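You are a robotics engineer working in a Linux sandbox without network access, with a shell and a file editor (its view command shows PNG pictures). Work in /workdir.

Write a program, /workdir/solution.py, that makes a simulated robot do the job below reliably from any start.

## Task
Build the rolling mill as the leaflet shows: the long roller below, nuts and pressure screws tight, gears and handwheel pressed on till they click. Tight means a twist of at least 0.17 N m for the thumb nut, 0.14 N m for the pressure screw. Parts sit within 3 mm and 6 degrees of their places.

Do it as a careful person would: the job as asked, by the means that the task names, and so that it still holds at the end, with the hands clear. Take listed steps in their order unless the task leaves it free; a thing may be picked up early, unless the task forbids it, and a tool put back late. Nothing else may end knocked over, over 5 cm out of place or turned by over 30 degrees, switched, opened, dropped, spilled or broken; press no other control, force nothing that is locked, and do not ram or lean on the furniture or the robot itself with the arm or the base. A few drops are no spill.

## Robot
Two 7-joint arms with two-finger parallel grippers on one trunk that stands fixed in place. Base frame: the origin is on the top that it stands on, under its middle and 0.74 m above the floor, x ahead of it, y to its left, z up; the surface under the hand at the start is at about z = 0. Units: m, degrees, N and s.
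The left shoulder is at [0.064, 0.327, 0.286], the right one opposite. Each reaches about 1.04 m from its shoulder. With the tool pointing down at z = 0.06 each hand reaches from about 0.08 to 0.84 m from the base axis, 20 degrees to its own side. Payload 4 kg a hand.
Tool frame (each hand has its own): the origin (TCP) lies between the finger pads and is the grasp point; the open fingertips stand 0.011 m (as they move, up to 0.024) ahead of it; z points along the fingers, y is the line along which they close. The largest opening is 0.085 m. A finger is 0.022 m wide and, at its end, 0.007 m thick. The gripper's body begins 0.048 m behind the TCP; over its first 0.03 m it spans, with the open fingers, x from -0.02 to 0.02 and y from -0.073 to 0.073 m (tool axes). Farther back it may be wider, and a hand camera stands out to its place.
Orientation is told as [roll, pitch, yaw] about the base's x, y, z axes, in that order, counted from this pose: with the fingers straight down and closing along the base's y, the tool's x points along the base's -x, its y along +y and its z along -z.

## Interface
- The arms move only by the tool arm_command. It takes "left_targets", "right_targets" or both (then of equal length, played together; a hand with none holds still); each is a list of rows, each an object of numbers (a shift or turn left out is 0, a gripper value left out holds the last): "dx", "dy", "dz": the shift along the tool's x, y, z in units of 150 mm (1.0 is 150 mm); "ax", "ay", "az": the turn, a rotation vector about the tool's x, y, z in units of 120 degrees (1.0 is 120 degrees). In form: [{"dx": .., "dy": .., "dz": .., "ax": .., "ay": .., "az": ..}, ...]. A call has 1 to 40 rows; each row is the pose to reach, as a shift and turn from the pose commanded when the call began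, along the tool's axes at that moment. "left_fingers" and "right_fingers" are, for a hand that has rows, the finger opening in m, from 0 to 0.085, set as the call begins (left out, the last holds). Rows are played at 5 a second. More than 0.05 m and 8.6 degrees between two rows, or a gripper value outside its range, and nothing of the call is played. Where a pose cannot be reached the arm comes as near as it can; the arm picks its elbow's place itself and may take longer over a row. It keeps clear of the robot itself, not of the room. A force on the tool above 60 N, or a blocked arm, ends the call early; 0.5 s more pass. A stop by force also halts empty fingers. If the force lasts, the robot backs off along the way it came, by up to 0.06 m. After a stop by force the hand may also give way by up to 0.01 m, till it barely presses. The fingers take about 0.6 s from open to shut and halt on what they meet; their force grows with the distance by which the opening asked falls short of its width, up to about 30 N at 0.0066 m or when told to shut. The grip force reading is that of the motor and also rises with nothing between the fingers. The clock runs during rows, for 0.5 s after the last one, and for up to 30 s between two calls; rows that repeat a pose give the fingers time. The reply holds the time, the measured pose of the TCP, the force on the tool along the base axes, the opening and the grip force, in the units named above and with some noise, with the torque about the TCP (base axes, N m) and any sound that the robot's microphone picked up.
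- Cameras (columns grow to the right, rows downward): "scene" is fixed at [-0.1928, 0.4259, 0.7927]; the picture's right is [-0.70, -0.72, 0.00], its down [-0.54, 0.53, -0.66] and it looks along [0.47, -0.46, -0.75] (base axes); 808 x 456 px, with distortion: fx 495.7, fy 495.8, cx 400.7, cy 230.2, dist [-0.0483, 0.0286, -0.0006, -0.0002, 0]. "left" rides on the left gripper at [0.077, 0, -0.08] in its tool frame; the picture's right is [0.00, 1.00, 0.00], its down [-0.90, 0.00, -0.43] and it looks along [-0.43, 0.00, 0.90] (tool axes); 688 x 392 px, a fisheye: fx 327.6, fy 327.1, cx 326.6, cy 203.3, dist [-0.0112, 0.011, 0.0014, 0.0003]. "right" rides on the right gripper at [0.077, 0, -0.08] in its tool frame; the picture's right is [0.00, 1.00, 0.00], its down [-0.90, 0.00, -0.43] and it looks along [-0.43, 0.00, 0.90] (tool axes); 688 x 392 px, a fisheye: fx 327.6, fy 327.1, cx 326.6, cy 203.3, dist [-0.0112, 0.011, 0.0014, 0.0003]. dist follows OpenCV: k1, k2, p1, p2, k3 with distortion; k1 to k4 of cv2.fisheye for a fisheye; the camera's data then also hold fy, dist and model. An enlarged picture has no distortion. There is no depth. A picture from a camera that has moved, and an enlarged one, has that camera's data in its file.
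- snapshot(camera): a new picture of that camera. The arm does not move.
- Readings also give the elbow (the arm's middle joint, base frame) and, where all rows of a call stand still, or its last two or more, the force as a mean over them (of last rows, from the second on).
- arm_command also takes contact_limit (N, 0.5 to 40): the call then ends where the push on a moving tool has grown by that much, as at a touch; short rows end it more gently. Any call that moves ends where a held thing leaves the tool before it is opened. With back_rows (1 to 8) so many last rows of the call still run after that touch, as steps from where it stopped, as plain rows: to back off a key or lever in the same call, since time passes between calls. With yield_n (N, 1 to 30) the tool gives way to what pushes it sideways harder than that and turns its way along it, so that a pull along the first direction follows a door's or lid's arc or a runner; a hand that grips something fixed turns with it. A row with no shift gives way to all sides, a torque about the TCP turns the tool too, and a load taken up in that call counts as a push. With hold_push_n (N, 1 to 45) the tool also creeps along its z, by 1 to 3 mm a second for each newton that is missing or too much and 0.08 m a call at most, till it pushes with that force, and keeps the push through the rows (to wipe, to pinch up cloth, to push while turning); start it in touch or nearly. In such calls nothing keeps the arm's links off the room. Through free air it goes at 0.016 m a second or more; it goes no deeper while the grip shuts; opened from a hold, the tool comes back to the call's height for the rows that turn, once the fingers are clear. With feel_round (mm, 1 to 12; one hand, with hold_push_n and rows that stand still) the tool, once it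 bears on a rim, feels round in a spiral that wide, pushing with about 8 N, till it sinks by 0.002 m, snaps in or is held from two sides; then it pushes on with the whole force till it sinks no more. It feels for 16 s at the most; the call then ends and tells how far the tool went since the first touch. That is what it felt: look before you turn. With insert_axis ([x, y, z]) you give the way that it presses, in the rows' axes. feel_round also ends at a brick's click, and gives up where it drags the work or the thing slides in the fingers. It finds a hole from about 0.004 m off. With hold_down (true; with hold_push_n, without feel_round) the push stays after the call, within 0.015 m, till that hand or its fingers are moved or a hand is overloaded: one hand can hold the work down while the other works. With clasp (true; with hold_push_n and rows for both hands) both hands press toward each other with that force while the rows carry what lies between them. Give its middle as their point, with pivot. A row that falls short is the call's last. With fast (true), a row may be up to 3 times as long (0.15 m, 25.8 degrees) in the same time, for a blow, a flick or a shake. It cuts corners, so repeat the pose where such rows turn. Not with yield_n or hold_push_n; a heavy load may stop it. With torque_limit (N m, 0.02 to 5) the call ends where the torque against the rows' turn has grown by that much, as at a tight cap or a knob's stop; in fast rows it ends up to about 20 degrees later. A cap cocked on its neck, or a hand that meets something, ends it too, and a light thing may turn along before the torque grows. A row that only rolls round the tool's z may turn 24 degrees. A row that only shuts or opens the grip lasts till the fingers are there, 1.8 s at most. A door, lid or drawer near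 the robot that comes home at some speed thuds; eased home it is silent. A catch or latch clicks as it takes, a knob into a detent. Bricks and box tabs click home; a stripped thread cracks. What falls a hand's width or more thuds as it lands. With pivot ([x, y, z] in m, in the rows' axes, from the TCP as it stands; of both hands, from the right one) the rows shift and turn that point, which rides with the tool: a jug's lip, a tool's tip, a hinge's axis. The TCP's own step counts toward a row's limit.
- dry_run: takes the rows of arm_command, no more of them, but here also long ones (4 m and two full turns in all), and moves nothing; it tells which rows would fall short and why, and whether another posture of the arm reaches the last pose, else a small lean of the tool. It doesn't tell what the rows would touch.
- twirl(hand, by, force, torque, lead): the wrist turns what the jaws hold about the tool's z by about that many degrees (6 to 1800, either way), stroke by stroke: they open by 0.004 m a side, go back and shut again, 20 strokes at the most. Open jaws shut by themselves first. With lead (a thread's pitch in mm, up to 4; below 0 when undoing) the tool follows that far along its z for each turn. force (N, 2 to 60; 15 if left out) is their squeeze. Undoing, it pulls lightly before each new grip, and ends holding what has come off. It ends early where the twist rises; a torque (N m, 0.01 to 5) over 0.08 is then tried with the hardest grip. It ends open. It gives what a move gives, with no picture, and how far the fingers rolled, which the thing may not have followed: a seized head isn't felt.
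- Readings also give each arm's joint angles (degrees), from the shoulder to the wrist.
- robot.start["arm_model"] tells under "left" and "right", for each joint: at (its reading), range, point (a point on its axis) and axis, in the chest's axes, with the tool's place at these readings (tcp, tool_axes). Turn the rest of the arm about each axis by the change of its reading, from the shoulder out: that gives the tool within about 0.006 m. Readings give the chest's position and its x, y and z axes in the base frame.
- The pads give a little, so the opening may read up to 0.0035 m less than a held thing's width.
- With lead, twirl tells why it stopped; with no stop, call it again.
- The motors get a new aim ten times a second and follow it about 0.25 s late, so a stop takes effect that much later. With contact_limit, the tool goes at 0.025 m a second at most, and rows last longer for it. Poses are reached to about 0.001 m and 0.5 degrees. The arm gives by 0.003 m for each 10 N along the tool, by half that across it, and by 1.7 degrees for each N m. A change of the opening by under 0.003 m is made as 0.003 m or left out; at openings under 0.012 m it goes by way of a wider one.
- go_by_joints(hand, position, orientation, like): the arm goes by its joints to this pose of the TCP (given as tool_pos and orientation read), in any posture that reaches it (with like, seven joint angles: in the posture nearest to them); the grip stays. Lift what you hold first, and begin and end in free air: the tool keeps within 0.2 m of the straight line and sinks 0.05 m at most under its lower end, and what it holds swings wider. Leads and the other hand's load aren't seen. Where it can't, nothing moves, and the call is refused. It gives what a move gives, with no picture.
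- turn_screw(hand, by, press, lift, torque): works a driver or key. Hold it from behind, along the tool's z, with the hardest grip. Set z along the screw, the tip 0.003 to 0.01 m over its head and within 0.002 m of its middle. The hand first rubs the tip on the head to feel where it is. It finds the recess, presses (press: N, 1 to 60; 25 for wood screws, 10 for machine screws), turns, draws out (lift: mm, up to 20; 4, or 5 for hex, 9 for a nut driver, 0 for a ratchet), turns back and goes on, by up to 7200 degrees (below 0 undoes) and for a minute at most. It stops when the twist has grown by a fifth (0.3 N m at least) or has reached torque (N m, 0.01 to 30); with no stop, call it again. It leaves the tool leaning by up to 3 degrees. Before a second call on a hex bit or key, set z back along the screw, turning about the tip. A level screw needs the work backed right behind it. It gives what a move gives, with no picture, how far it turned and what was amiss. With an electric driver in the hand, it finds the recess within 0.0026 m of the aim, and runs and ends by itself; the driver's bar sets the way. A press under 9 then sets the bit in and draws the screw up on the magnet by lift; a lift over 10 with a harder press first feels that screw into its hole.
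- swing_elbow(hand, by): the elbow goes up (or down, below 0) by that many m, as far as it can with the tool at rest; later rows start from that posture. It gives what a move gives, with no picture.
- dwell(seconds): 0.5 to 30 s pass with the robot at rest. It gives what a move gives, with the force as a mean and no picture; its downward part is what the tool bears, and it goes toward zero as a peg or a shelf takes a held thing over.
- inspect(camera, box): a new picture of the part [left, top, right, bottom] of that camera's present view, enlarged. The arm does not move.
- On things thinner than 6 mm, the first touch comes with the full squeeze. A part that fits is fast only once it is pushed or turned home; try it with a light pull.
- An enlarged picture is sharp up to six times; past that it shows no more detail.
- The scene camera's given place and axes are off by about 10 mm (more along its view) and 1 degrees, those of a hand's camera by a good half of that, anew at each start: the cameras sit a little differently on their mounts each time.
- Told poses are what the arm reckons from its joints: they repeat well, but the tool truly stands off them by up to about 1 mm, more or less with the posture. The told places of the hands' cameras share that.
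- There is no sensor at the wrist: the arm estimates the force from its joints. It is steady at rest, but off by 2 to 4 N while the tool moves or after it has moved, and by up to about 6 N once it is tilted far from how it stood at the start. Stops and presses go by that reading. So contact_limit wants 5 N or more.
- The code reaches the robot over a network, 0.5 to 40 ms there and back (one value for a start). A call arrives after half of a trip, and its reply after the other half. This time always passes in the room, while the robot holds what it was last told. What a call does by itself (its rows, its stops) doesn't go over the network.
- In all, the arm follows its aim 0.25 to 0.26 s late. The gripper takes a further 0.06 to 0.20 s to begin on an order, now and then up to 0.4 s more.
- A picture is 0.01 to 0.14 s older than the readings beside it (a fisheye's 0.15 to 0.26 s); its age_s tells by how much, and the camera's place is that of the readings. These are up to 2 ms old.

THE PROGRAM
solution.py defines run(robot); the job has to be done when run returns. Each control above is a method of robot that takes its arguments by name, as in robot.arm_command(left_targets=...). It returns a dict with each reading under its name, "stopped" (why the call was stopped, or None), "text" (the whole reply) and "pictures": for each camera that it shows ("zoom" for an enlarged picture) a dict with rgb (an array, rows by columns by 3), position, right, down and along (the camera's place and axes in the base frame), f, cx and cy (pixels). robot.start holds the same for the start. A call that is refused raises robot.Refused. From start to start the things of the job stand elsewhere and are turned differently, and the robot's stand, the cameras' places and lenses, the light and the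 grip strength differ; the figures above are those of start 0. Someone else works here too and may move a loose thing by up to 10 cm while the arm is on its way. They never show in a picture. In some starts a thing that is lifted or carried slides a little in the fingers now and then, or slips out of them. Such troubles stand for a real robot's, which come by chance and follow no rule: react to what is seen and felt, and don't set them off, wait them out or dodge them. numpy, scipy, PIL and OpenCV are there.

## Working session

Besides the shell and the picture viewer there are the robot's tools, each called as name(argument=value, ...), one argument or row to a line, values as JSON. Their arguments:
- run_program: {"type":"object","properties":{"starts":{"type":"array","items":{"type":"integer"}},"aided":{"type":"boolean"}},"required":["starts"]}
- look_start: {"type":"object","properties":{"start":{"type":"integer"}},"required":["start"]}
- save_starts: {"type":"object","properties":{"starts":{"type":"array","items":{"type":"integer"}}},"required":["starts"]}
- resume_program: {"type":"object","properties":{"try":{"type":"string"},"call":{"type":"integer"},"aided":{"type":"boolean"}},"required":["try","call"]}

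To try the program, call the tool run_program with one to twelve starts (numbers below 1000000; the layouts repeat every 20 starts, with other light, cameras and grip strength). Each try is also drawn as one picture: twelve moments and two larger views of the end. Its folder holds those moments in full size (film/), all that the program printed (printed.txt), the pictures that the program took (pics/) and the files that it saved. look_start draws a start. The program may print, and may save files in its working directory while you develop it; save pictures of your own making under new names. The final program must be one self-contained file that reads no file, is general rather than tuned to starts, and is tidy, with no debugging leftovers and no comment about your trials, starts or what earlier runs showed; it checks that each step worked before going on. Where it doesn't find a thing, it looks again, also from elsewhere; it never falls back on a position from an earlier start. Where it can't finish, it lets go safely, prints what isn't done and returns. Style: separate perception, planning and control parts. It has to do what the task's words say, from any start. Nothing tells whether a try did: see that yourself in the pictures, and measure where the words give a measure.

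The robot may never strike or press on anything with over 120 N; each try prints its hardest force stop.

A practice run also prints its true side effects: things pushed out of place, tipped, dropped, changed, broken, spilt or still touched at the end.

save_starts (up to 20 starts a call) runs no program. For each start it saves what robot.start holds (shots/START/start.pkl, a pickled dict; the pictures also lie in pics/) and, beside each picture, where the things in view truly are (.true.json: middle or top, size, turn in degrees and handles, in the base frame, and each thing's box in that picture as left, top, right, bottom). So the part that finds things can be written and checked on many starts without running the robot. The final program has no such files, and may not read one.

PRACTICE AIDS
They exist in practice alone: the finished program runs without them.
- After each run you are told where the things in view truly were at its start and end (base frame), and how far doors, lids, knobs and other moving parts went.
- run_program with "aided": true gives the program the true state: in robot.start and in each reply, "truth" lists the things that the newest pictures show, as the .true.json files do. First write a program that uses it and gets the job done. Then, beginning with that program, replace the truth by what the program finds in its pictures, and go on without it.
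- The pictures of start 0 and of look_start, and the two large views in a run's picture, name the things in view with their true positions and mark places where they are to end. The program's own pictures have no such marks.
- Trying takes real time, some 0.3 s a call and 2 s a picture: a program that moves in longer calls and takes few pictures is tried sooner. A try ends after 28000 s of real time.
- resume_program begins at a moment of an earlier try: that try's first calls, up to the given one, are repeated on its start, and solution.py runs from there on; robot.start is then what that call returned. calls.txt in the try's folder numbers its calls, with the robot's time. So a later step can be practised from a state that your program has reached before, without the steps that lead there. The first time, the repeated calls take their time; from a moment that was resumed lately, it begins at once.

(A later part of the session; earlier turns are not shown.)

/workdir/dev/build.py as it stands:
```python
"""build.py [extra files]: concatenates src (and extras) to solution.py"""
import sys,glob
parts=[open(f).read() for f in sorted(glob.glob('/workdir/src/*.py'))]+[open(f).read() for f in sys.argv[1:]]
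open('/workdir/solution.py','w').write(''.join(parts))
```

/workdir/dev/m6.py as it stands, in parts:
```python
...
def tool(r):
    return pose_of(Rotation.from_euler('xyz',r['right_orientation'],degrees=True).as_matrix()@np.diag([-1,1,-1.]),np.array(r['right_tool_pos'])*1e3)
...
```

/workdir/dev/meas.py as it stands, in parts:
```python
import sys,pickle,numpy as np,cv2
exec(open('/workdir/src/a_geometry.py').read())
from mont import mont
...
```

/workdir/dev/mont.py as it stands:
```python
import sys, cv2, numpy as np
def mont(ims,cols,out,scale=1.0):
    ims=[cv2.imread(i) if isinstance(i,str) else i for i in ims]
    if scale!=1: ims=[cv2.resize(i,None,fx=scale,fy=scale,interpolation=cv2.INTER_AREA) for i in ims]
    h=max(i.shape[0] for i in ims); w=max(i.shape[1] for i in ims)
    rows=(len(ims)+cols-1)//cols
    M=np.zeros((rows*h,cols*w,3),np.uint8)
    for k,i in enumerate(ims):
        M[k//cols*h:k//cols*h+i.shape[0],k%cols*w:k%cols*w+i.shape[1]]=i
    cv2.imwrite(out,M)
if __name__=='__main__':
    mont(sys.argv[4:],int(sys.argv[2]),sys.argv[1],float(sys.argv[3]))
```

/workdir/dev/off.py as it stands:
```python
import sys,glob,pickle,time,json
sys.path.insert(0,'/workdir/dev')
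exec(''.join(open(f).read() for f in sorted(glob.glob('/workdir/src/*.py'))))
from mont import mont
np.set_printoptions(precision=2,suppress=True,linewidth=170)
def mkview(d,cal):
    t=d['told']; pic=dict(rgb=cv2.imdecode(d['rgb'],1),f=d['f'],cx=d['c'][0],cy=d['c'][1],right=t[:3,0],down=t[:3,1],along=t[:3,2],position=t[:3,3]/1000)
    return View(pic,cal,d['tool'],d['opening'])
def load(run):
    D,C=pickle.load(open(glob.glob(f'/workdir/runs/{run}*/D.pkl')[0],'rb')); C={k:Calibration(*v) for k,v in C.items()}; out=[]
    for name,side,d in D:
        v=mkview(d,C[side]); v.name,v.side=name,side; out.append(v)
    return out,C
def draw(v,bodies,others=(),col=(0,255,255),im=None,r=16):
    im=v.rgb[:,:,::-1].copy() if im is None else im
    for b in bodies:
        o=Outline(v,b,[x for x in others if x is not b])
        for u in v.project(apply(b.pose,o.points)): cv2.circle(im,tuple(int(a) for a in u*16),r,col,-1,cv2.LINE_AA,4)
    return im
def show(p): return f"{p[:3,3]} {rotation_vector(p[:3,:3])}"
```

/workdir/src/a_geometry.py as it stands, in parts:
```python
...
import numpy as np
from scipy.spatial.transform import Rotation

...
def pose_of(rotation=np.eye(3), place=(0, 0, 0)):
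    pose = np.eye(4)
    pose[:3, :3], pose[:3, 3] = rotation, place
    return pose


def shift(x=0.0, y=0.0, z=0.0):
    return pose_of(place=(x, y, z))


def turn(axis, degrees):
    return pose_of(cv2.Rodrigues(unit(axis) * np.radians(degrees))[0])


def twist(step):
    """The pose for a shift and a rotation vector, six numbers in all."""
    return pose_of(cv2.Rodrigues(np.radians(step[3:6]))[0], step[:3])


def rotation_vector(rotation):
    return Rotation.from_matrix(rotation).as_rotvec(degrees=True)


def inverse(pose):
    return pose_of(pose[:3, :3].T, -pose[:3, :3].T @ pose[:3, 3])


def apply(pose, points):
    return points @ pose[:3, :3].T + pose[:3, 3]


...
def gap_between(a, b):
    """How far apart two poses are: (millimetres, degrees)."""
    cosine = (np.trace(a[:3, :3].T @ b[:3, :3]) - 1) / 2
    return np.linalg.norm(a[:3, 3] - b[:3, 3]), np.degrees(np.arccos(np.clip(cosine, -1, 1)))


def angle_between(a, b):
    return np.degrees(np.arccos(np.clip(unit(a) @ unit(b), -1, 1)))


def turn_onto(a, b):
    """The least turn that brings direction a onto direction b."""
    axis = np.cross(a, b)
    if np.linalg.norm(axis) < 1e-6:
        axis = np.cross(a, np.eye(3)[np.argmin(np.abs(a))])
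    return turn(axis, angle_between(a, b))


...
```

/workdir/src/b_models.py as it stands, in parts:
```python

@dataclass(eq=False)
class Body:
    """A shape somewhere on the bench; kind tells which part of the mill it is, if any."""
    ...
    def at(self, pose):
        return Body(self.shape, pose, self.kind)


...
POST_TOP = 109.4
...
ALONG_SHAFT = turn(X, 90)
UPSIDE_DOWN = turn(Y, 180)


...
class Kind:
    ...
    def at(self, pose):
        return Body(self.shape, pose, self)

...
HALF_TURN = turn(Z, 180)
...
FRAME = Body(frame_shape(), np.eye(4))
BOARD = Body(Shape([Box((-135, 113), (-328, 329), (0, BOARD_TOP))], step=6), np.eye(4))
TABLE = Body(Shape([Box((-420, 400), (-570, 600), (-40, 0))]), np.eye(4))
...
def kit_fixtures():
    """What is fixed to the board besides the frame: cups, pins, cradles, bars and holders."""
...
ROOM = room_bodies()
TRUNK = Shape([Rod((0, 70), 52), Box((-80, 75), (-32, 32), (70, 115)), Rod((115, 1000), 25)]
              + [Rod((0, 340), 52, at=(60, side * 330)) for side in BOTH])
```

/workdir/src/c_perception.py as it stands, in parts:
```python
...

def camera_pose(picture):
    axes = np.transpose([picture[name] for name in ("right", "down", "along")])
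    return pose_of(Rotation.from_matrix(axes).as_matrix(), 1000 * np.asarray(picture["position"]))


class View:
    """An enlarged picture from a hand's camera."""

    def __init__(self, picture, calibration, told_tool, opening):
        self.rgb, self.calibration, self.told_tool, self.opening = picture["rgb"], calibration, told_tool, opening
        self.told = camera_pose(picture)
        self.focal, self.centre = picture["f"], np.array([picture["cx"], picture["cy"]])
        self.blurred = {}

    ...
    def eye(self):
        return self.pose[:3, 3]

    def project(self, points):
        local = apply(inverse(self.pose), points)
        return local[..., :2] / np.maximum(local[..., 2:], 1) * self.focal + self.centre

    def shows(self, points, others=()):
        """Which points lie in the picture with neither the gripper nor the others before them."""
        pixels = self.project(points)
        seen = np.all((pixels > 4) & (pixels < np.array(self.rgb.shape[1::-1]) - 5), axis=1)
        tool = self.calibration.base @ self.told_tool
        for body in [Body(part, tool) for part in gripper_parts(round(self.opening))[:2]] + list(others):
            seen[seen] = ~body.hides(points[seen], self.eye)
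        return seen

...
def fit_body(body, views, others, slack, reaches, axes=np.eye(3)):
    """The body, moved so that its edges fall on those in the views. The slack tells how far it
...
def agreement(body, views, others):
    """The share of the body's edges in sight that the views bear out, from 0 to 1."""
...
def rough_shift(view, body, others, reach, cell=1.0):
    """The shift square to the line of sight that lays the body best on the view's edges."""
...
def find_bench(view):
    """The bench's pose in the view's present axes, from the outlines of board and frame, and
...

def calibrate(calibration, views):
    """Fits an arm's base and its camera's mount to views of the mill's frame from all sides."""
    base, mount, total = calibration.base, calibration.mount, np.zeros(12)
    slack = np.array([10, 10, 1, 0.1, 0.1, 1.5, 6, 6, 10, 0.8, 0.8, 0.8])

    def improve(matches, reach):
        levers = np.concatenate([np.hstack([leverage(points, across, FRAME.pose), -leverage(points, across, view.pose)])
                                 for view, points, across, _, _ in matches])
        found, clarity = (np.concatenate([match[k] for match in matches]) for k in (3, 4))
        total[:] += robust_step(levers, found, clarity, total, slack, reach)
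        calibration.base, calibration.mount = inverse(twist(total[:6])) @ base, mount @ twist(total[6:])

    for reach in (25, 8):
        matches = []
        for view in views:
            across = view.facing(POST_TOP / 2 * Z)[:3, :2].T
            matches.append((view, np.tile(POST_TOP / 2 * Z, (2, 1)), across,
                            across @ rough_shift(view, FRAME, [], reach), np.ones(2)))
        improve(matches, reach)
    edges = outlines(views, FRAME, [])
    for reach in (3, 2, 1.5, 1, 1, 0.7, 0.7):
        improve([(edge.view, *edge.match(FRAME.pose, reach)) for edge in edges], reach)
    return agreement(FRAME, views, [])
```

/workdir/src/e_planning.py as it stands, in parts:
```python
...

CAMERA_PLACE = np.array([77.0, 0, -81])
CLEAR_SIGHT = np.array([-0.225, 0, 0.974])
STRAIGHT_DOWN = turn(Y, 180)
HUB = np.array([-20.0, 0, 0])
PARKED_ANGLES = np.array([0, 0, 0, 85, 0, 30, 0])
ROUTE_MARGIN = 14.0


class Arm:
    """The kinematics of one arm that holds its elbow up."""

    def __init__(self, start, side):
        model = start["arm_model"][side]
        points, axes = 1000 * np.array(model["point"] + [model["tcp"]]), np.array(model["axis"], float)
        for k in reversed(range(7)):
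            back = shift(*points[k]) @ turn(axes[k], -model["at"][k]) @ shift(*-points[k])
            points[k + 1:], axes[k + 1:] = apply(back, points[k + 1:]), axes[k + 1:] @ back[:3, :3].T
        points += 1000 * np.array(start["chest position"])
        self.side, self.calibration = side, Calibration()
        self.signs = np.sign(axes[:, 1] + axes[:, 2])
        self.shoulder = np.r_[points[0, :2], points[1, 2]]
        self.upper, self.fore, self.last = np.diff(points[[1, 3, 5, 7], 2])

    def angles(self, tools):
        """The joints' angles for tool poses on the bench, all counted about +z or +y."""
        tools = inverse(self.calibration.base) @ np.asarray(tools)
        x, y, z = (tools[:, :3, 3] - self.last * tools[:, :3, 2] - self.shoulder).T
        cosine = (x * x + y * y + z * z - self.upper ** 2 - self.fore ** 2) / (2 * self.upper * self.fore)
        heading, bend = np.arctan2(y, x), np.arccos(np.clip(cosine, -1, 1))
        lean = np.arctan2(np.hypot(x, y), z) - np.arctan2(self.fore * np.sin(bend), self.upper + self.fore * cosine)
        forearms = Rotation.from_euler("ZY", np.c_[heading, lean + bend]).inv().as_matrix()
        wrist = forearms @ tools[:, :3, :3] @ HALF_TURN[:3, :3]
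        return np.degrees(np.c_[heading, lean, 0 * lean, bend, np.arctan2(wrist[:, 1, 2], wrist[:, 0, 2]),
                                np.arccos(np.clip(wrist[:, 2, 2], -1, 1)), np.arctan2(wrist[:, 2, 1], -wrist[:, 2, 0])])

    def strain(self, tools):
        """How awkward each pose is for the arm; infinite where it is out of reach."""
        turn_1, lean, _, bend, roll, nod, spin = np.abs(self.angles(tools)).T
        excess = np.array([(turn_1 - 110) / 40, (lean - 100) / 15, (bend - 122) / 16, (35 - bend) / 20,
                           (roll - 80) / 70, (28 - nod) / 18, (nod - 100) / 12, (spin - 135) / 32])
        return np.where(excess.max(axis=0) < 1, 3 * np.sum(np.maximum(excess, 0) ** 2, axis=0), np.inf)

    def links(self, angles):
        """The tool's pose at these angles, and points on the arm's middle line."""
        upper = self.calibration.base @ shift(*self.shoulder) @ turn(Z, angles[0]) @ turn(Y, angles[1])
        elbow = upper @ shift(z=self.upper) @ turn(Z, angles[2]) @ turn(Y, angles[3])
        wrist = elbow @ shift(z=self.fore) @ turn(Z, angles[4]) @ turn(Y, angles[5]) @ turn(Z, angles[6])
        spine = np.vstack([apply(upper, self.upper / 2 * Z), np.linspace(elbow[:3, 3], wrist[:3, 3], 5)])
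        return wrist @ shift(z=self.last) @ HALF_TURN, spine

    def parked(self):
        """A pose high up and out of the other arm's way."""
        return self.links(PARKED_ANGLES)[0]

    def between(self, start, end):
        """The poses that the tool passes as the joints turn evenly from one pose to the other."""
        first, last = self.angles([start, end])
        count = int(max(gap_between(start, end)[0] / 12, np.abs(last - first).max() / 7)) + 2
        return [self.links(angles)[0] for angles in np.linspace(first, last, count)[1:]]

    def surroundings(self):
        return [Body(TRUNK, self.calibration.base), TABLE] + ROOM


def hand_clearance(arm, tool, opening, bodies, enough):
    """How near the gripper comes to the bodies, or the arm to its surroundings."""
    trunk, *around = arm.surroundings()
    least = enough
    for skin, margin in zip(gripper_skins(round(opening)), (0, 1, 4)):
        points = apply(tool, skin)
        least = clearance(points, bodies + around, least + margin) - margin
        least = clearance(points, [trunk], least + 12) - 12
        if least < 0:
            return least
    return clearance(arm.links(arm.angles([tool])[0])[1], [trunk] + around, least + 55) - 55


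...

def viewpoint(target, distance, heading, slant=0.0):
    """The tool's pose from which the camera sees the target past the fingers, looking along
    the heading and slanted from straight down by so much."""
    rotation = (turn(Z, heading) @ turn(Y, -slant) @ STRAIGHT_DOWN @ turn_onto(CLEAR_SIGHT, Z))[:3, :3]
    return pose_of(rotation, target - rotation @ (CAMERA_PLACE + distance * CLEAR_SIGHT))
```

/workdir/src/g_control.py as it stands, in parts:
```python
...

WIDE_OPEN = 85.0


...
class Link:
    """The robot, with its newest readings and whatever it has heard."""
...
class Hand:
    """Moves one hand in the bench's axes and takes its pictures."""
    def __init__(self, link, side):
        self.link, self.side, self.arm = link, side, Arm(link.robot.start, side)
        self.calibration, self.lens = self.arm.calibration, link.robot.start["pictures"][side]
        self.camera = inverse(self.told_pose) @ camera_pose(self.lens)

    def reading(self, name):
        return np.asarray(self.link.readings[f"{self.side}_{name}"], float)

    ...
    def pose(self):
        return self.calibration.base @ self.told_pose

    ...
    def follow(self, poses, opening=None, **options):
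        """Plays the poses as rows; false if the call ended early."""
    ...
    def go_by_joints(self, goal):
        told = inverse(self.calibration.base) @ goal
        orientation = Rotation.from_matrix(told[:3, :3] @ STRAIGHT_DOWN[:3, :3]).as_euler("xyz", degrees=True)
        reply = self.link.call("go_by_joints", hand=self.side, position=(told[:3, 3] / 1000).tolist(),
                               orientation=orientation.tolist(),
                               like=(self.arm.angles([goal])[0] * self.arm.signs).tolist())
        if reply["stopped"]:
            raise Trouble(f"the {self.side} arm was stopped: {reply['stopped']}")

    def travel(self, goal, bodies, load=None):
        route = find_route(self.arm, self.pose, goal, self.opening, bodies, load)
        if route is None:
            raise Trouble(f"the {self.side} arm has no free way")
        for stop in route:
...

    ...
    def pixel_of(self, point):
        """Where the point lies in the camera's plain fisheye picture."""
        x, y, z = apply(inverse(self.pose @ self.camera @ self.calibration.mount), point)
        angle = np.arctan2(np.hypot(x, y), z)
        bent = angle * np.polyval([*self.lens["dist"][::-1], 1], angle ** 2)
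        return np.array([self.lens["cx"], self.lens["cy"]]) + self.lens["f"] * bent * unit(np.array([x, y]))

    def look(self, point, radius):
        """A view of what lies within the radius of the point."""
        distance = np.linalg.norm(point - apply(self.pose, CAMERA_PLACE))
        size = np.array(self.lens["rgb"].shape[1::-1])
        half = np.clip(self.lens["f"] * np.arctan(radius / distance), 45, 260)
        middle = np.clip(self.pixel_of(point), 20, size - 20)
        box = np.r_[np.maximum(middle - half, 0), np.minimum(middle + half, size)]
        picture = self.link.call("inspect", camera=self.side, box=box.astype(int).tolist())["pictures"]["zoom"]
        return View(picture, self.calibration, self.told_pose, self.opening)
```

View /tmp/a.png

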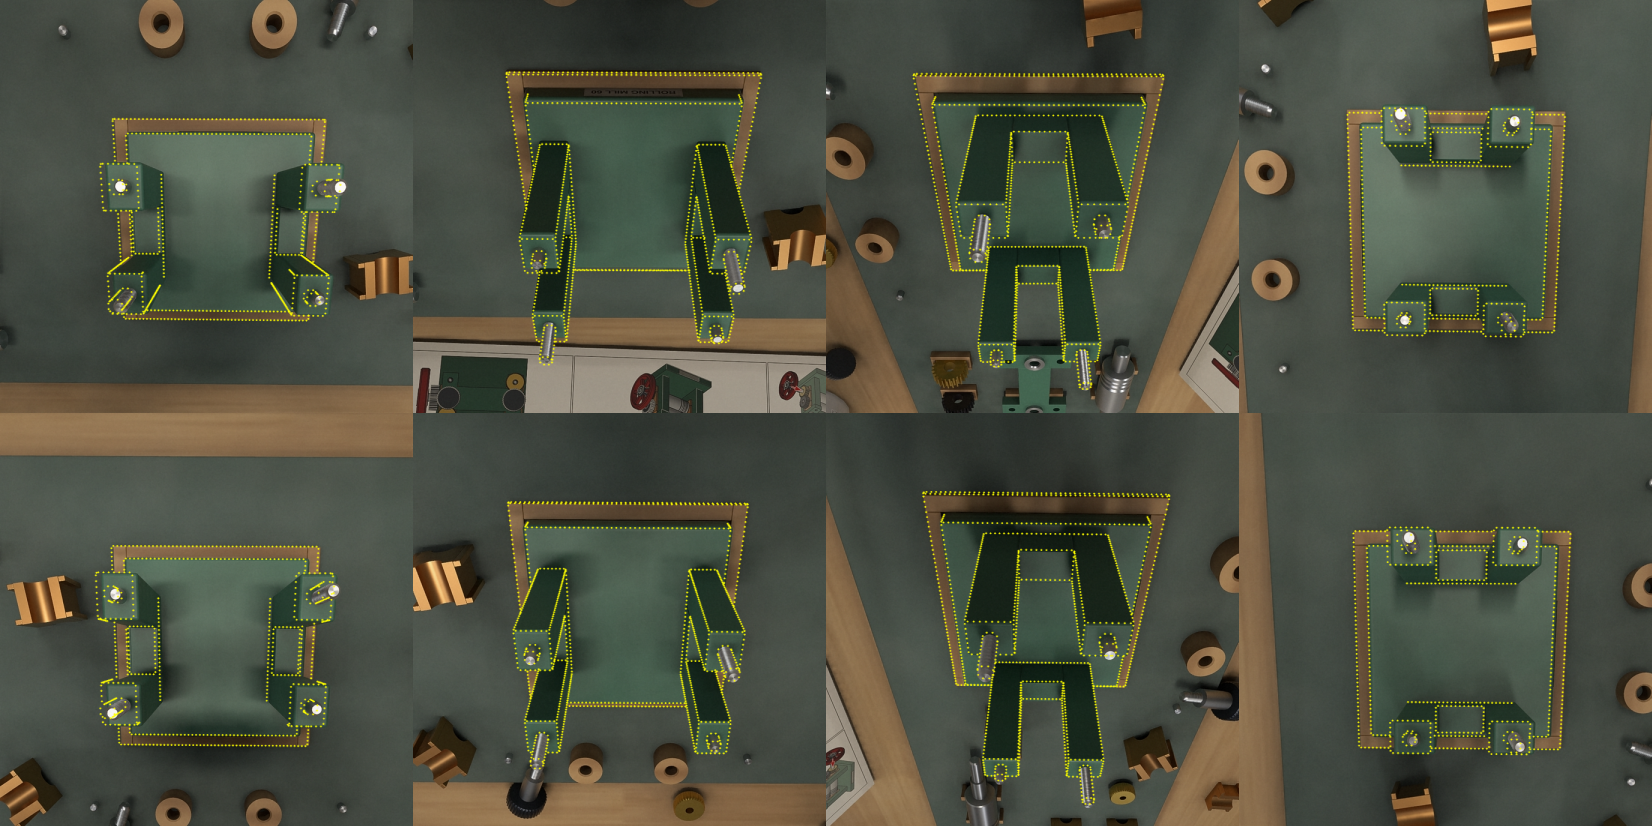

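```bash
cd /workdir/dev; cat > t1.py <<'E'
from off import *
from scipy.optimize import least_squares
for run in ('012_start0','012_start2'):
  V,C=load(run)
  for side in C:
    c=C[side]; vs=[v for v in V if v.name=='cal' and v.side==side]; M=[]
    for v in vs:
        b=fit_body(FRAME,[v],[],[3,3,3,1,1,1],(3,2,1.5,1,.7,.7)); M.append(inverse(v.pose)@b.pose)  # frame in camera
    b0=shift(-325,48,0)
    def res(x):
        r=[]
        for v,m in zip(vs,M):
            e=twist(x[:6])@b0@v.told@twist(x[6:12])@m
            d=apply(e,55*Z)-55*Z
            r.append(np.r_[d@v.pose[:3,:3]*[1,1,.4],rotation_vector(e[:3,:3])*2])
        return np.concatenate(r)
    s=least_squares(res,np.zeros(12)); print(side,s.x); print(res(s.x).reshape(-1,6))
E
python t1.py
```

```text
left [ 0.18 -0.43 -1.11 -0.08 -0.1  -0.02 -3.69 -0.93  2.83  0.06  0.44  0.1 ]
[[-0.05  0.02  0.04  0.32  0.21  0.11]
 [-0.22  0.1   0.06 -0.15 -1.15  0.  ]
 [ 0.26  0.17 -0.2   0.1  -0.04 -0.04]
 [ 0.02  0.2   0.2  -0.83  0.61 -0.03]
 [ 0.07 -0.17  0.    0.21 -0.34 -0.08]
 [ 0.07 -0.18  0.03  0.03  0.39 -0.03]
 [ 0.01 -0.07 -0.15 -0.42 -0.17  0.03]
 [-0.15 -0.06  0.02  0.74  0.48  0.04]]
right [ 0.45 -0.68  0.42 -0.13 -0.35  0.55 -3.87 -3.12  8.59 -0.2  -0.36  0.22]
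[[ 0.53  0.27 -0.04  0.   -0.03  0.07]
 [-0.91 -1.35  0.18 -0.   -0.73 -0.14]
 [-0.4   0.13  0.16 -0.82 -0.36  0.02]
 [ 0.67 -0.54 -0.31  0.82  0.59  0.11]
 [ 1.08  0.18  0.06  0.17 -0.15 -0.13]
 [-0.3   0.18 -0.    0.12  0.54 -0.01]
 [-1.26  1.04 -0.27  0.52 -0.14 -0.08]
 [ 0.59  0.1   0.15 -0.8   0.28  0.15]]
left [-0.45  0.24 -0.15  0.04  0.02  0.04 -4.31  1.9   9.84 -0.29 -0.24  0.01]
[[ 0.11 -0.03 -0.04 -0.01  0.12  0.06]
 [-0.22 -0.28  0.24 -0.01 -0.63  0.06]
 [ 0.09  0.39  0.03  0.1  -0.15 -0.09]
 [-0.15 -0.03  0.07 -0.26  0.49  0.04]
 [ 0.27  0.1  -0.06 -0.03 -0.33 -0.  ]
 [-0.12 -0.22  0.08  0.14  0.31 -0.15]
 [-0.34  0.01 -0.15 -0.42 -0.28  0.1 ]
 [ 0.36  0.04 -0.17  0.5   0.47 -0.02]]
right [-0.09  0.08 -0.24  0.06 -0.06 -0.01 -2.33 -3.51  2.17  0.2   0.23  0.51]
[[ 0.05  0.14  0.1   0.11  0.28  0.03]
 [-0.16 -0.38  0.19 -0.02 -0.48  0.09]
 [-0.15  0.26 -0.16 -0.51 -0.27  0.  ]
 [ 0.25 -0.18 -0.03  0.04  0.39  0.02]
 [-0.02  0.28 -0.05  0.11 -0.44  0.04]
 [ 0.04 -0.29  0.01  0.16  0.21 -0.1 ]
 [ 0.13  0.28  0.12  0.1  -0.15 -0.12]
 [-0.14 -0.11 -0.18 -0.    0.47  0.04]]
```

```bash
cd /workdir/dev; cat > t1.py <<'E'
from off import *
from scipy.optimize import least_squares
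st=pickle.load(open('../shots/0/start.pkl','rb'))
for run in ('012_start0',):
  V,C=load(run)
  for side in C:
    c=C[side]; vs=[v for v in V if v.name=='cal' and v.side==side]; M=[]; arm=Arm(st,side)
    for v in vs:
        b=fit_body(FRAME,[v],[],[3,3,3,1,1,1],(3,2,1.5,1,.7,.7)); M.append(inverse(v.pose)@b.pose)  # frame in camera
    b0=shift(-325,48,0); Q=arm.angles([v.told_tool for v in vs])
    def res(x,mode):
        r=[]
        for v,m,q in zip(vs,M,Q):
            E=np.eye(4)
            if mode==1: E=arm.links(q+np.r_[0,x[12:17],0])[0]@inverse(arm.links(q)[0])
            if mode==2: p=v.told_tool[:3,3]; E=shift(*p)@twist(np.r_[0,0,0,x[12:15]])@shift(*-p)
            e=twist(x[:6])@b0@E@v.told@twist(x[6:12])@m
            d=apply(e,55*Z)-55*Z
            r.append(np.r_[d@v.pose[:3,:3]*[1,1,.4],rotation_vector(e[:3,:3])*[1,1,4]])
        return np.r_[np.concatenate(r),x[12:]*.3]
    for mode in (1,2):
        s=least_squares(res,np.zeros(17),args=(mode,)); print(side,mode,s.x); print(res(s.x,mode)[:48].reshape(-1,6).T)
    print([ (inverse(v.told_tool)@v.told)[:3,3].round(1).tolist() for v in vs])
    print([ rotation_vector((inverse(v.told_tool)@v.told)[:3,:3]).round(1).tolist() for v in vs])
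E
python t1.py
```

```text
left 1 [ 0.59  0.33 -2.08  0.07 -0.05 -0.08 -3.93 -1.11  3.1   0.05  0.51 -0.01 -0.2  -0.08  0.06 -0.01 -0.01]
[[-0.12 -0.17  0.22 -0.    0.01  0.13  0.05 -0.13]
 [ 0.06 -0.07  0.26  0.16 -0.18 -0.11 -0.06 -0.06]
 [-0.01  0.1  -0.2   0.22  0.04 -0.01 -0.14  0.01]
 [ 0.2  -0.11  0.05 -0.38  0.05  0.02 -0.19  0.35]
 [ 0.08 -0.54 -0.01  0.31 -0.13  0.19 -0.11  0.22]
 [ 0.24 -0.03 -0.04 -0.09 -0.2  -0.02  0.06  0.07]]
left 2 [ 0.25  0.06 -1.12  0.03 -0.11 -0.07 -3.84 -0.89  2.84  0.07  0.48  0.05 -0.11  0.02 -0.    0.    0.  ]
[[ 0.   -0.24  0.22  0.06 -0.02  0.11 -0.01 -0.13]
 [ 0.04  0.07  0.18  0.13 -0.18 -0.17 -0.07 -0.01]
 [ 0.04  0.06 -0.16  0.15  0.01  0.02 -0.2   0.07]
 [ 0.19 -0.08  0.04 -0.42  0.08  0.01 -0.2   0.38]
 [ 0.12 -0.57 -0.02  0.34 -0.18  0.19 -0.08  0.21]
 [ 0.21  0.02 -0.07 -0.07 -0.18 -0.04  0.07  0.06]]
[[77.0, -0.1, -81.0], [76.5, -0.0, -81.1], [76.6, -0.1, -81.0], [77.2, -0.0, -80.9], [77.8, 0.1, -80.8], [76.9, 0.0, -81.0], [76.7, 0.1, -81.1], [77.1, -0.2, -80.9]]
[[-20.0, -19.9, 88.3], [-20.0, -19.9, 88.4], [-20.1, -20.0, 88.3], [-20.1, -20.0, 88.3], [-20.0, -20.1, 88.3], [-20.0, -20.0, 88.3], [-20.0, -20.0, 88.3], [-19.9, -20.0, 88.3]]
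right 1 [ 0.79 -0.21  0.15 -0.03 -0.18 -0.17 -4.58 -3.08  8.58 -0.18 -0.19 -0.   -0.16  0.32  0.17 -0.32 -0.06]
[[ 0.    0.11 -0.09  0.15  0.04  0.18  0.04 -0.41]
 [-0.11 -0.52  0.07  0.09 -0.    0.05  0.41 -0.  ]
 [-0.07  0.25 -0.05  0.06 -0.08  0.04 -0.16  0.02]
 [ 0.11  0.03 -0.3   0.3   0.02  0.05  0.16 -0.37]
 [ 0.04 -0.42 -0.08  0.15 -0.13  0.26 -0.09  0.25]
 [ 0.08  0.01  0.    0.06 -0.   -0.19  0.1  -0.07]]
right 2 [-1.31  0.87  0.44  0.24  0.07 -0.23 -3.96 -3.68  8.52 -0.32 -0.34  0.28 -0.38 -0.42  0.82  0.    0.  ]
[[ 0.08  0.02 -0.12  0.29  0.16  0.48 -0.44 -0.47]
 [-0.12 -0.91  0.08 -0.18  0.44 -0.07  0.88 -0.12]
 [ 0.07  0.09  0.06 -0.1  -0.06  0.06 -0.14  0.01]
 [ 0.04  0.06 -0.53  0.29  0.05  0.01  0.37 -0.29]
 [-0.13 -0.48 -0.24  0.26  0.04  0.39 -0.01  0.18]
 [ 0.11 -0.21  0.11  0.16 -0.31  0.   -0.1   0.24]]
[[76.9, -0.1, -80.7], [76.4, -0.1, -80.4], [76.6, 0.1, -80.7], [77.0, 0.2, -80.5], [77.3, -0.1, -80.5], [77.0, 0.3, -80.7], [76.8, -0.4, -80.9], [77.3, -0.1, -80.6]]
[[-19.9, -19.8, 88.4], [-20.0, -19.9, 88.4], [-19.9, -20.0, 88.3], [-19.8, -20.0, 88.3], [-20.0, -20.1, 88.3], [-20.0, -20.1, 88.4], [-20.1, -19.9, 88.4], [-20.0, -20.0, 88.4]]
```

```bash
cd /workdir; python - <<'E'
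p='src/e_planning.py'; s=open(p).read()
a=s.index('class Arm:'); b=s.index('def hand_clearance(')
s=s[:a]+s[b:]
s=s.replace('''CAMERA_PLACE = np.array([77.0, 0, -81])
CLEAR_SIGHT = np.array([-0.225, 0, 0.974])
STRAIGHT_DOWN = turn(Y, 180)
''','').replace("PARKED_ANGLES = np.array([0, 0, 0, 85, 0, 30, 0])\n","")
s=s[:s.index('def viewpoint(')]+'''def viewpoint(target, distance, heading, slant=0.0):
    """The tool's pose from which the camera sees the target past the fingers, looking along
    the heading and slanted from straight down by so much."""
    rotation = (turn(Z, heading) @ turn(Y, -slant) @ STRAIGHT_DOWN @ turn_onto(CLEAR_SIGHT, Z))[:3, :3]
    return pose_of(rotation, target - rotation @ (CAMERA_PLACE + distance * CLEAR_SIGHT))


def best_viewpoint(arm, start, target, distance, bodies, slants=(0, 15, 30), sight=None):
    """A free pose near the start from which to see the target, or None. With sight, the camera
    looks as nearly as it can along that direction."""
    options = [(heading, slant) for slant in slants for heading in range(0, 360, 30)]
    tools = np.array([viewpoint(target, distance, *option) for option in options])
    sight = -Z if sight is None else sight
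    costs = (arm.strain(tools) + np.array([angle_between(tool[:3, :3] @ CLEAR_SIGHT, sight) for tool in tools]) / 8
             + np.abs(arm.angles(tools) - arm.angles([start])).max(axis=1) / 90)
    for k in np.argsort(costs)[:np.isfinite(costs).sum()]:
        if hand_clearance(arm, tools[k], WIDE_OPEN, bodies, ROUTE_MARGIN) >= ROUTE_MARGIN:
            return tools[k]
    return None
'''
open(p,'w').write(s)
p='src/b_models.py'; s=open(p).read()
s=s.replace('''UPSIDE_DOWN = turn(Y, 180)
''','''UPSIDE_DOWN = STRAIGHT_DOWN = turn(Y, 180)
WIDE_OPEN = 85.0
CAMERA_PLACE = np.array([77.0, 0, -81])
CLEAR_SIGHT = np.array([-0.225, 0, 0.974])
PARKED_ANGLES = np.array([0, 0, 0, 85, 0, 30, 0])
''')
s+='''

class Arm:
    """The kinematics of one arm that holds its elbow up. Calibration finds its base on the
    bench, its joints' offsets, and the mount: the true camera in the told camera's axes."""

    def __init__(self, start, side):
        model = start["arm_model"][side]
        points, axes = 1000 * np.array(model["point"] + [model["tcp"]]), np.array(model["axis"], float)
        for k in reversed(range(7)):
            back = shift(*points[k]) @ turn(axes[k], -model["at"][k]) @ shift(*-points[k])
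            points[k + 1:], axes[k + 1:] = apply(back, points[k + 1:]), axes[k + 1:] @ back[:3, :3].T
        points += 1000 * np.array(start["chest position"])
        self.signs = np.sign(axes[:, 1] + axes[:, 2])
        self.shoulder = np.r_[points[0, :2], points[1, 2]]
        self.upper, self.fore, self.last = np.diff(points[[1, 3, 5, 7], 2])
        self.base, self.mount, self.offsets = np.eye(4), np.eye(4), np.zeros(7)

    def angles(self, tools):
        """The joints' angles for tool poses on the bench, all counted about +z or +y."""
        tools = inverse(self.base) @ np.asarray(tools)
        x, y, z = (tools[:, :3, 3] - self.last * tools[:, :3, 2] - self.shoulder).T
        cosine = (x * x + y * y + z * z - self.upper ** 2 - self.fore ** 2) / (2 * self.upper * self.fore)
        heading, bend = np.arctan2(y, x), np.arccos(np.clip(cosine, -1, 1))
        lean = np.arctan2(np.hypot(x, y), z) - np.arctan2(self.fore * np.sin(bend), self.upper + self.fore * cosine)
        forearms = Rotation.from_euler("ZY", np.c_[heading, lean + bend]).inv().as_matrix()
        wrist = forearms @ tools[:, :3, :3] @ HALF_TURN[:3, :3]
        roll, spin = np.arctan2(wrist[:, 1, 2], wrist[:, 0, 2]), np.arctan2(wrist[:, 2, 1], -wrist[:, 2, 0])
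        nod = np.arccos(np.clip(wrist[:, 2, 2], -1, 1))
        return np.degrees(np.c_[heading, lean, np.zeros_like(lean), bend, roll, nod, spin])

    def links(self, angles):
        """The tool's pose at these angles, and points on the arm's middle line."""
        upper = self.base @ shift(*self.shoulder) @ turn(Z, angles[0]) @ turn(Y, angles[1])
        elbow = upper @ shift(z=self.upper) @ turn(Z, angles[2]) @ turn(Y, angles[3])
        wrist = elbow @ shift(z=self.fore) @ turn(Z, angles[4]) @ turn(Y, angles[5]) @ turn(Z, angles[6])
        spine = np.vstack([apply(upper, self.upper / 2 * Z), np.linspace(elbow[:3, 3], wrist[:3, 3], 5)])
        return wrist @ shift(z=self.last) @ HALF_TURN, spine

    def told_axes(self, told_tool):
        """What turns told poses into poses on the bench while the tool stands like this."""
        angles = self.angles([self.base @ told_tool])[0]
        return self.links(angles + self.offsets)[0] @ inverse(self.links(angles)[0]) @ self.base

    def strain(self, tools):
        """How awkward each pose is for the arm; infinite where it is out of reach."""
        heading, lean, _, bend, roll, nod, spin = np.abs(self.angles(tools)).T
        excess = np.array([(heading - 110) / 40, (lean - 100) / 15, (bend - 122) / 16, (35 - bend) / 20,
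                           (roll - 80) / 70, (28 - nod) / 18, (nod - 100) / 12, (spin - 135) / 32])
        return np.where(excess.max(axis=0) < 1, 3 * np.sum(np.maximum(excess, 0) ** 2, axis=0), np.inf)

    def between(self, start, end):
        """The poses that the tool passes as the joints turn evenly from one pose to the other."""
        first, last = self.angles([start, end])
        count = int(max(gap_between(start, end)[0] / 12, np.abs(last - first).max() / 7)) + 2
        return [self.links(angles)[0] for angles in np.linspace(first, last, count)[1:]]

    def parked(self):
        """A pose high up and out of the other arm's way."""
        return self.links(PARKED_ANGLES)[0]

    def surroundings(self):
        return [Body(TRUNK, self.base), TABLE] + ROOM
'''
open(p,'w').write(s)
p='src/c_perception.py'; s=open(p).read()
a=s.index('@dataclass\nclass Calibration'); b=s.index('def camera_pose')
s=s[:a]+s[b:]
a=s.index('    def __init__(self, picture, calibration'); b=s.index('    def project(')
s=s[:a]+'''    def __init__(self, picture, arm, told_tool, opening):
        self.picture, self.told_tool, self.opening = picture, told_tool, opening
        self.rgb, self.focal, self.centre = picture["rgb"], picture["f"], np.array([picture["cx"], picture["cy"]])
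        told_axes = arm.told_axes(told_tool)
        self.pose, self.tool = told_axes @ camera_pose(picture) @ arm.mount, told_axes @ told_tool
        self.eye, self.blurred = self.pose[:3, 3], {}

    def anew(self, arm):
        """The same picture, placed by the arm's present calibration."""
        return View(self.picture, arm, self.told_tool, self.opening)

'''+s[b:]
s=s.replace('''        tool = self.calibration.base @ self.told_tool
        for body in [Body(part, tool) for''','''        for body in [Body(part, self.tool) for''')
s=s[:s.index('def calibrate(')]+'''def calibrate(arm, views):
    """Fits the arm's base, mount and offsets to views of the mill's frame from all sides;
    gives the number of views that bear the result out."""
    base, middle = arm.base, POST_TOP / 2 * Z
    slack = np.array([20, 20, 1, 0.1, 0.1, 2, 6, 6, 10, 0.8, 0.8, 0.8] + [0.15] * 5)
    cameras = [camera_pose(view.picture) for view in views]

    def adopt(values):
        arm.base, arm.mount, arm.offsets = twist(values) @ base, twist(values[6:]), np.r_[0, values[12:], 0]

    def misses(values, sightings):
        adopt(values)
        errors = [values / slack]
        for view, camera, frame_in_camera, trust in sightings:
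            frame = arm.told_axes(view.told_tool) @ camera @ arm.mount @ frame_in_camera
            errors += [trust * (apply(frame, middle) - middle) @ view.pose[:3, :3] / (0.2, 0.2, 0.5),
                       trust * rotation_vector(frame[:3, :3]) / (0.4, 0.4, 0.08)]
        return np.concatenate(errors)

    values = np.zeros(len(slack))
    for reach in (28, 6):
        sightings = []
        for view, camera in zip((view.anew(arm) for view in views), cameras):
            frame = FRAME.at(shift(*rough_shift(view, FRAME, [], reach)))
            frame = fit_body(frame, [view], [], (6, 6, 10, 0.7, 0.7, 1.5), (4, 3, 2, 1.5, 1, 0.7))
            sightings.append((view, camera, inverse(view.pose) @ frame.pose, agreement(frame, [view], []) > 0.5))
        values = least_squares(misses, values, args=(sightings,), loss="soft_l1", x_scale=slack, max_nfev=12).x
        adopt(values)
    return sum(agreement(FRAME, [view.anew(arm)], []) > 0.45 for view in views)
'''
open(p,'w').write(s)
p='src/a_geometry.py'; s=open(p).read()
s=s.replace("from scipy.spatial.transform","from scipy.optimize import least_squares\nfrom scipy.spatial.transform")
open(p,'w').write(s)
p='src/g_control.py'; s=open(p).read()
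s=s.replace("WIDE_OPEN = 85.0\n","").replace("self.calibration, self.lens = self.arm.calibration, link","self.lens = link")
s=s.replace("        return self.calibration.base @ self.told_pose","        return self.arm.told_axes(self.told_pose) @ self.told_pose")
s=s.replace("told = inverse(self.calibration.base) @ goal","told = inverse(self.arm.told_axes(inverse(self.arm.base) @ goal)) @ goal")
s=s.replace("self.calibration.mount","self.arm.mount").replace("View(picture, self.calibration,","View(picture, self.arm,")
open(p,'w').write(s)
p='dev/off.py'; s=open(p).read()
a=s.index('def load(run)'); b=s.index('def draw')
s=s[:a]+'''ST=pickle.load(open('/workdir/shots/0/start.pkl','rb'))
def load(run):
    D,C=pickle.load(open(glob.glob(f'/workdir/runs/{run}/D.pkl')[0],'rb')); A={}; out=[]
    for k,v in C.items():
        A[k]=Arm(ST,k); A[k].base,A[k].mount=v[:2]
        if len(v)>2: A[k].offsets=v[2]
    for name,side,d in D:
        v=mkview(d,A[side]); v.name,v.side=name,side; out.append(v)
    return out,A
'''+s[b:]
open(p,'w').write(s)
E
cd dev; cat > t1.py <<'E'
from off import *
for run in ('012_start0','012_start2'):
  V,A=load(run)
  for side,arm in A.items():
    arm.base=shift(-321,44,0)@turn(Z,.7); arm.mount=np.eye(4); t=time.time()
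    vs=[v for v in V if v.name=='cal' and v.side==side]; n=calibrate(arm,vs)
    print(side,n,show(inverse(arm.base)),show(arm.mount),arm.offsets,np.array([agreement(FRAME,[v.anew(arm)],[]) for v in vs]),round(time.time()-t,1))
E
python t1.py
```

```text
left 8 [324.56 -48.15   0.46] [0.01 0.01 0.12] [-4.1  -1.12  3.15] [ 0.05  0.53 -0.01] [ 0.    0.02 -0.05  0.02 -0.01 -0.06  0.  ] [0.79 0.69 0.76 0.75 0.73 0.79 0.68 0.69] 2.1
right 8 [325.65 -48.97  -0.02] [-0.01  0.06 -0.1 ] [-4.57 -2.94  8.23] [-0.19 -0.19 -0.  ] [ 0.   -0.03  0.05  0.06 -0.29  0.01  0.  ] [0.79 0.8  0.65 0.7  0.73 0.73 0.7  0.76] 2.2
left 8 [324.84 -48.43   0.15] [-0.01  0.02 -0.  ] [-4.34  1.59  9.5 ] [-0.39 -0.23 -0.04] [ 0.    0.06 -0.03 -0.05 -0.05  0.05  0.  ] [0.77 0.8  0.7  0.75 0.74 0.75 0.66 0.72] 2.1
right 8 [325.02 -47.9    0.24] [-0.01  0.02  0.05] [-2.39 -4.42  2.01] [0.01 0.25 0.53] [ 0.    0.02  0.04 -0.04 -0.01  0.03  0.  ] [0.77 0.81 0.68 0.74 0.77 0.76 0.7  0.75] 2.0
```

```bash
cd /workdir; cat > dev/x1.py <<'E'


def run(robot):
    import pickle, time
    np.set_printoptions(precision=2, suppress=True, linewidth=170)
    link = Link(robot); L, R = Hand(link, 'left'), Hand(link, 'right'); D = []; log = open('log.txt', 'w')
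    def say(*a): print(*a, file=log, flush=True)
    def shot(h, name, p, r):
        h.follow([h.pose])
        v = h.look(np.array(p, float), r)
        D.append((name, h.side, dict(rgb=cv2.imencode('.png', v.rgb)[1], f=v.focal, c=v.centre, told=camera_pose(v.picture), tool=v.told_tool, opening=v.opening))); return v
    def go(h, goal, bodies):
        t = time.time()
        try: h.travel(goal, bodies)
        except Trouble as e: say('TROUBLE', e, goal[:3, 3]); return False
        say(h.side, 'err', np.round(gap_between(h.pose, goal), 2), 'q', h.reading('joint angles'), 'dq', np.abs(h.reading('joint angles') - h.arm.angles([goal])[0] * h.arm.signs).max().round(), link.readings['time_s'], round(time.time() - t, 1))
        return True
    say('start', L.pose[:3, 3], L.reading('joint angles'), R.pose[:3, 3], R.reading('joint angles'))
    for h in (R, L, R):
        try:
            if not h.is_parked: h.go_by_joints(h.arm.parked())
        except Trouble as e: say('TROUBLE park', e)
    L.go_by_joints(viewpoint(np.array([300., 0, 0]), 500, 0))
    v = shot(L, 'bench', (300, 0, 0), 520); pose, score = find_bench(v); say('bench', pose[:3, 3], rotation_vector(pose[:3, :3]), score)
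    L.arm.base = inverse(pose); R.arm.base = inverse(pose)
    bodies = [FRAME, BOARD] + kit_fixtures()
    for h, headings in ((L, (0, 90, 180, 270)), (R, (0, -90, -180, -270))):
        views = []
        for heading, distance, slant in zip(np.repeat(headings, 2), (250, 300, 240, 330, 250, 300, 240, 330), (5, 35, 35, 0, 0, 25, 35, 0)):
            goal = viewpoint(np.array([0, 0, 55.]), distance, heading, slant)
            if np.isfinite(h.arm.strain([goal])[0]) and hand_clearance(h.arm, goal, 85, bodies, 50) > 15 and go(h, goal, bodies):
                views.append(shot(h, 'cal', (0, 0, 55), 105))
            else: say('skip', heading, slant)
        s = calibrate(h.arm, views); c = h.arm
        say('cal', h.side, s, len(views), inverse(c.base)[:3, 3], rotation_vector(c.base[:3, :3]), c.mount[:3, 3], rotation_vector(c.mount[:3, :3]), c.offsets)
        for x, y in ((10, 105), (10, 315), (-170, 315), (-170, 105)):
            p = np.array([x, y * (1 if h is L else -1), 0.])
            goal = best_viewpoint(h.arm, h.pose, p, 330, bodies)
            if goal is None: say('TROUBLE no viewpoint', p)
            elif go(h, goal, bodies): shot(h, 'tile', p, 150)
        go(h, h.arm.parked(), bodies)
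    pickle.dump((D, {h.side: (h.arm.base, h.arm.mount, h.arm.offsets) for h in (L, R)}), open('D.pkl', 'wb'))
E
python dev/build.py dev/x1.py
```

```text
(no output)
```

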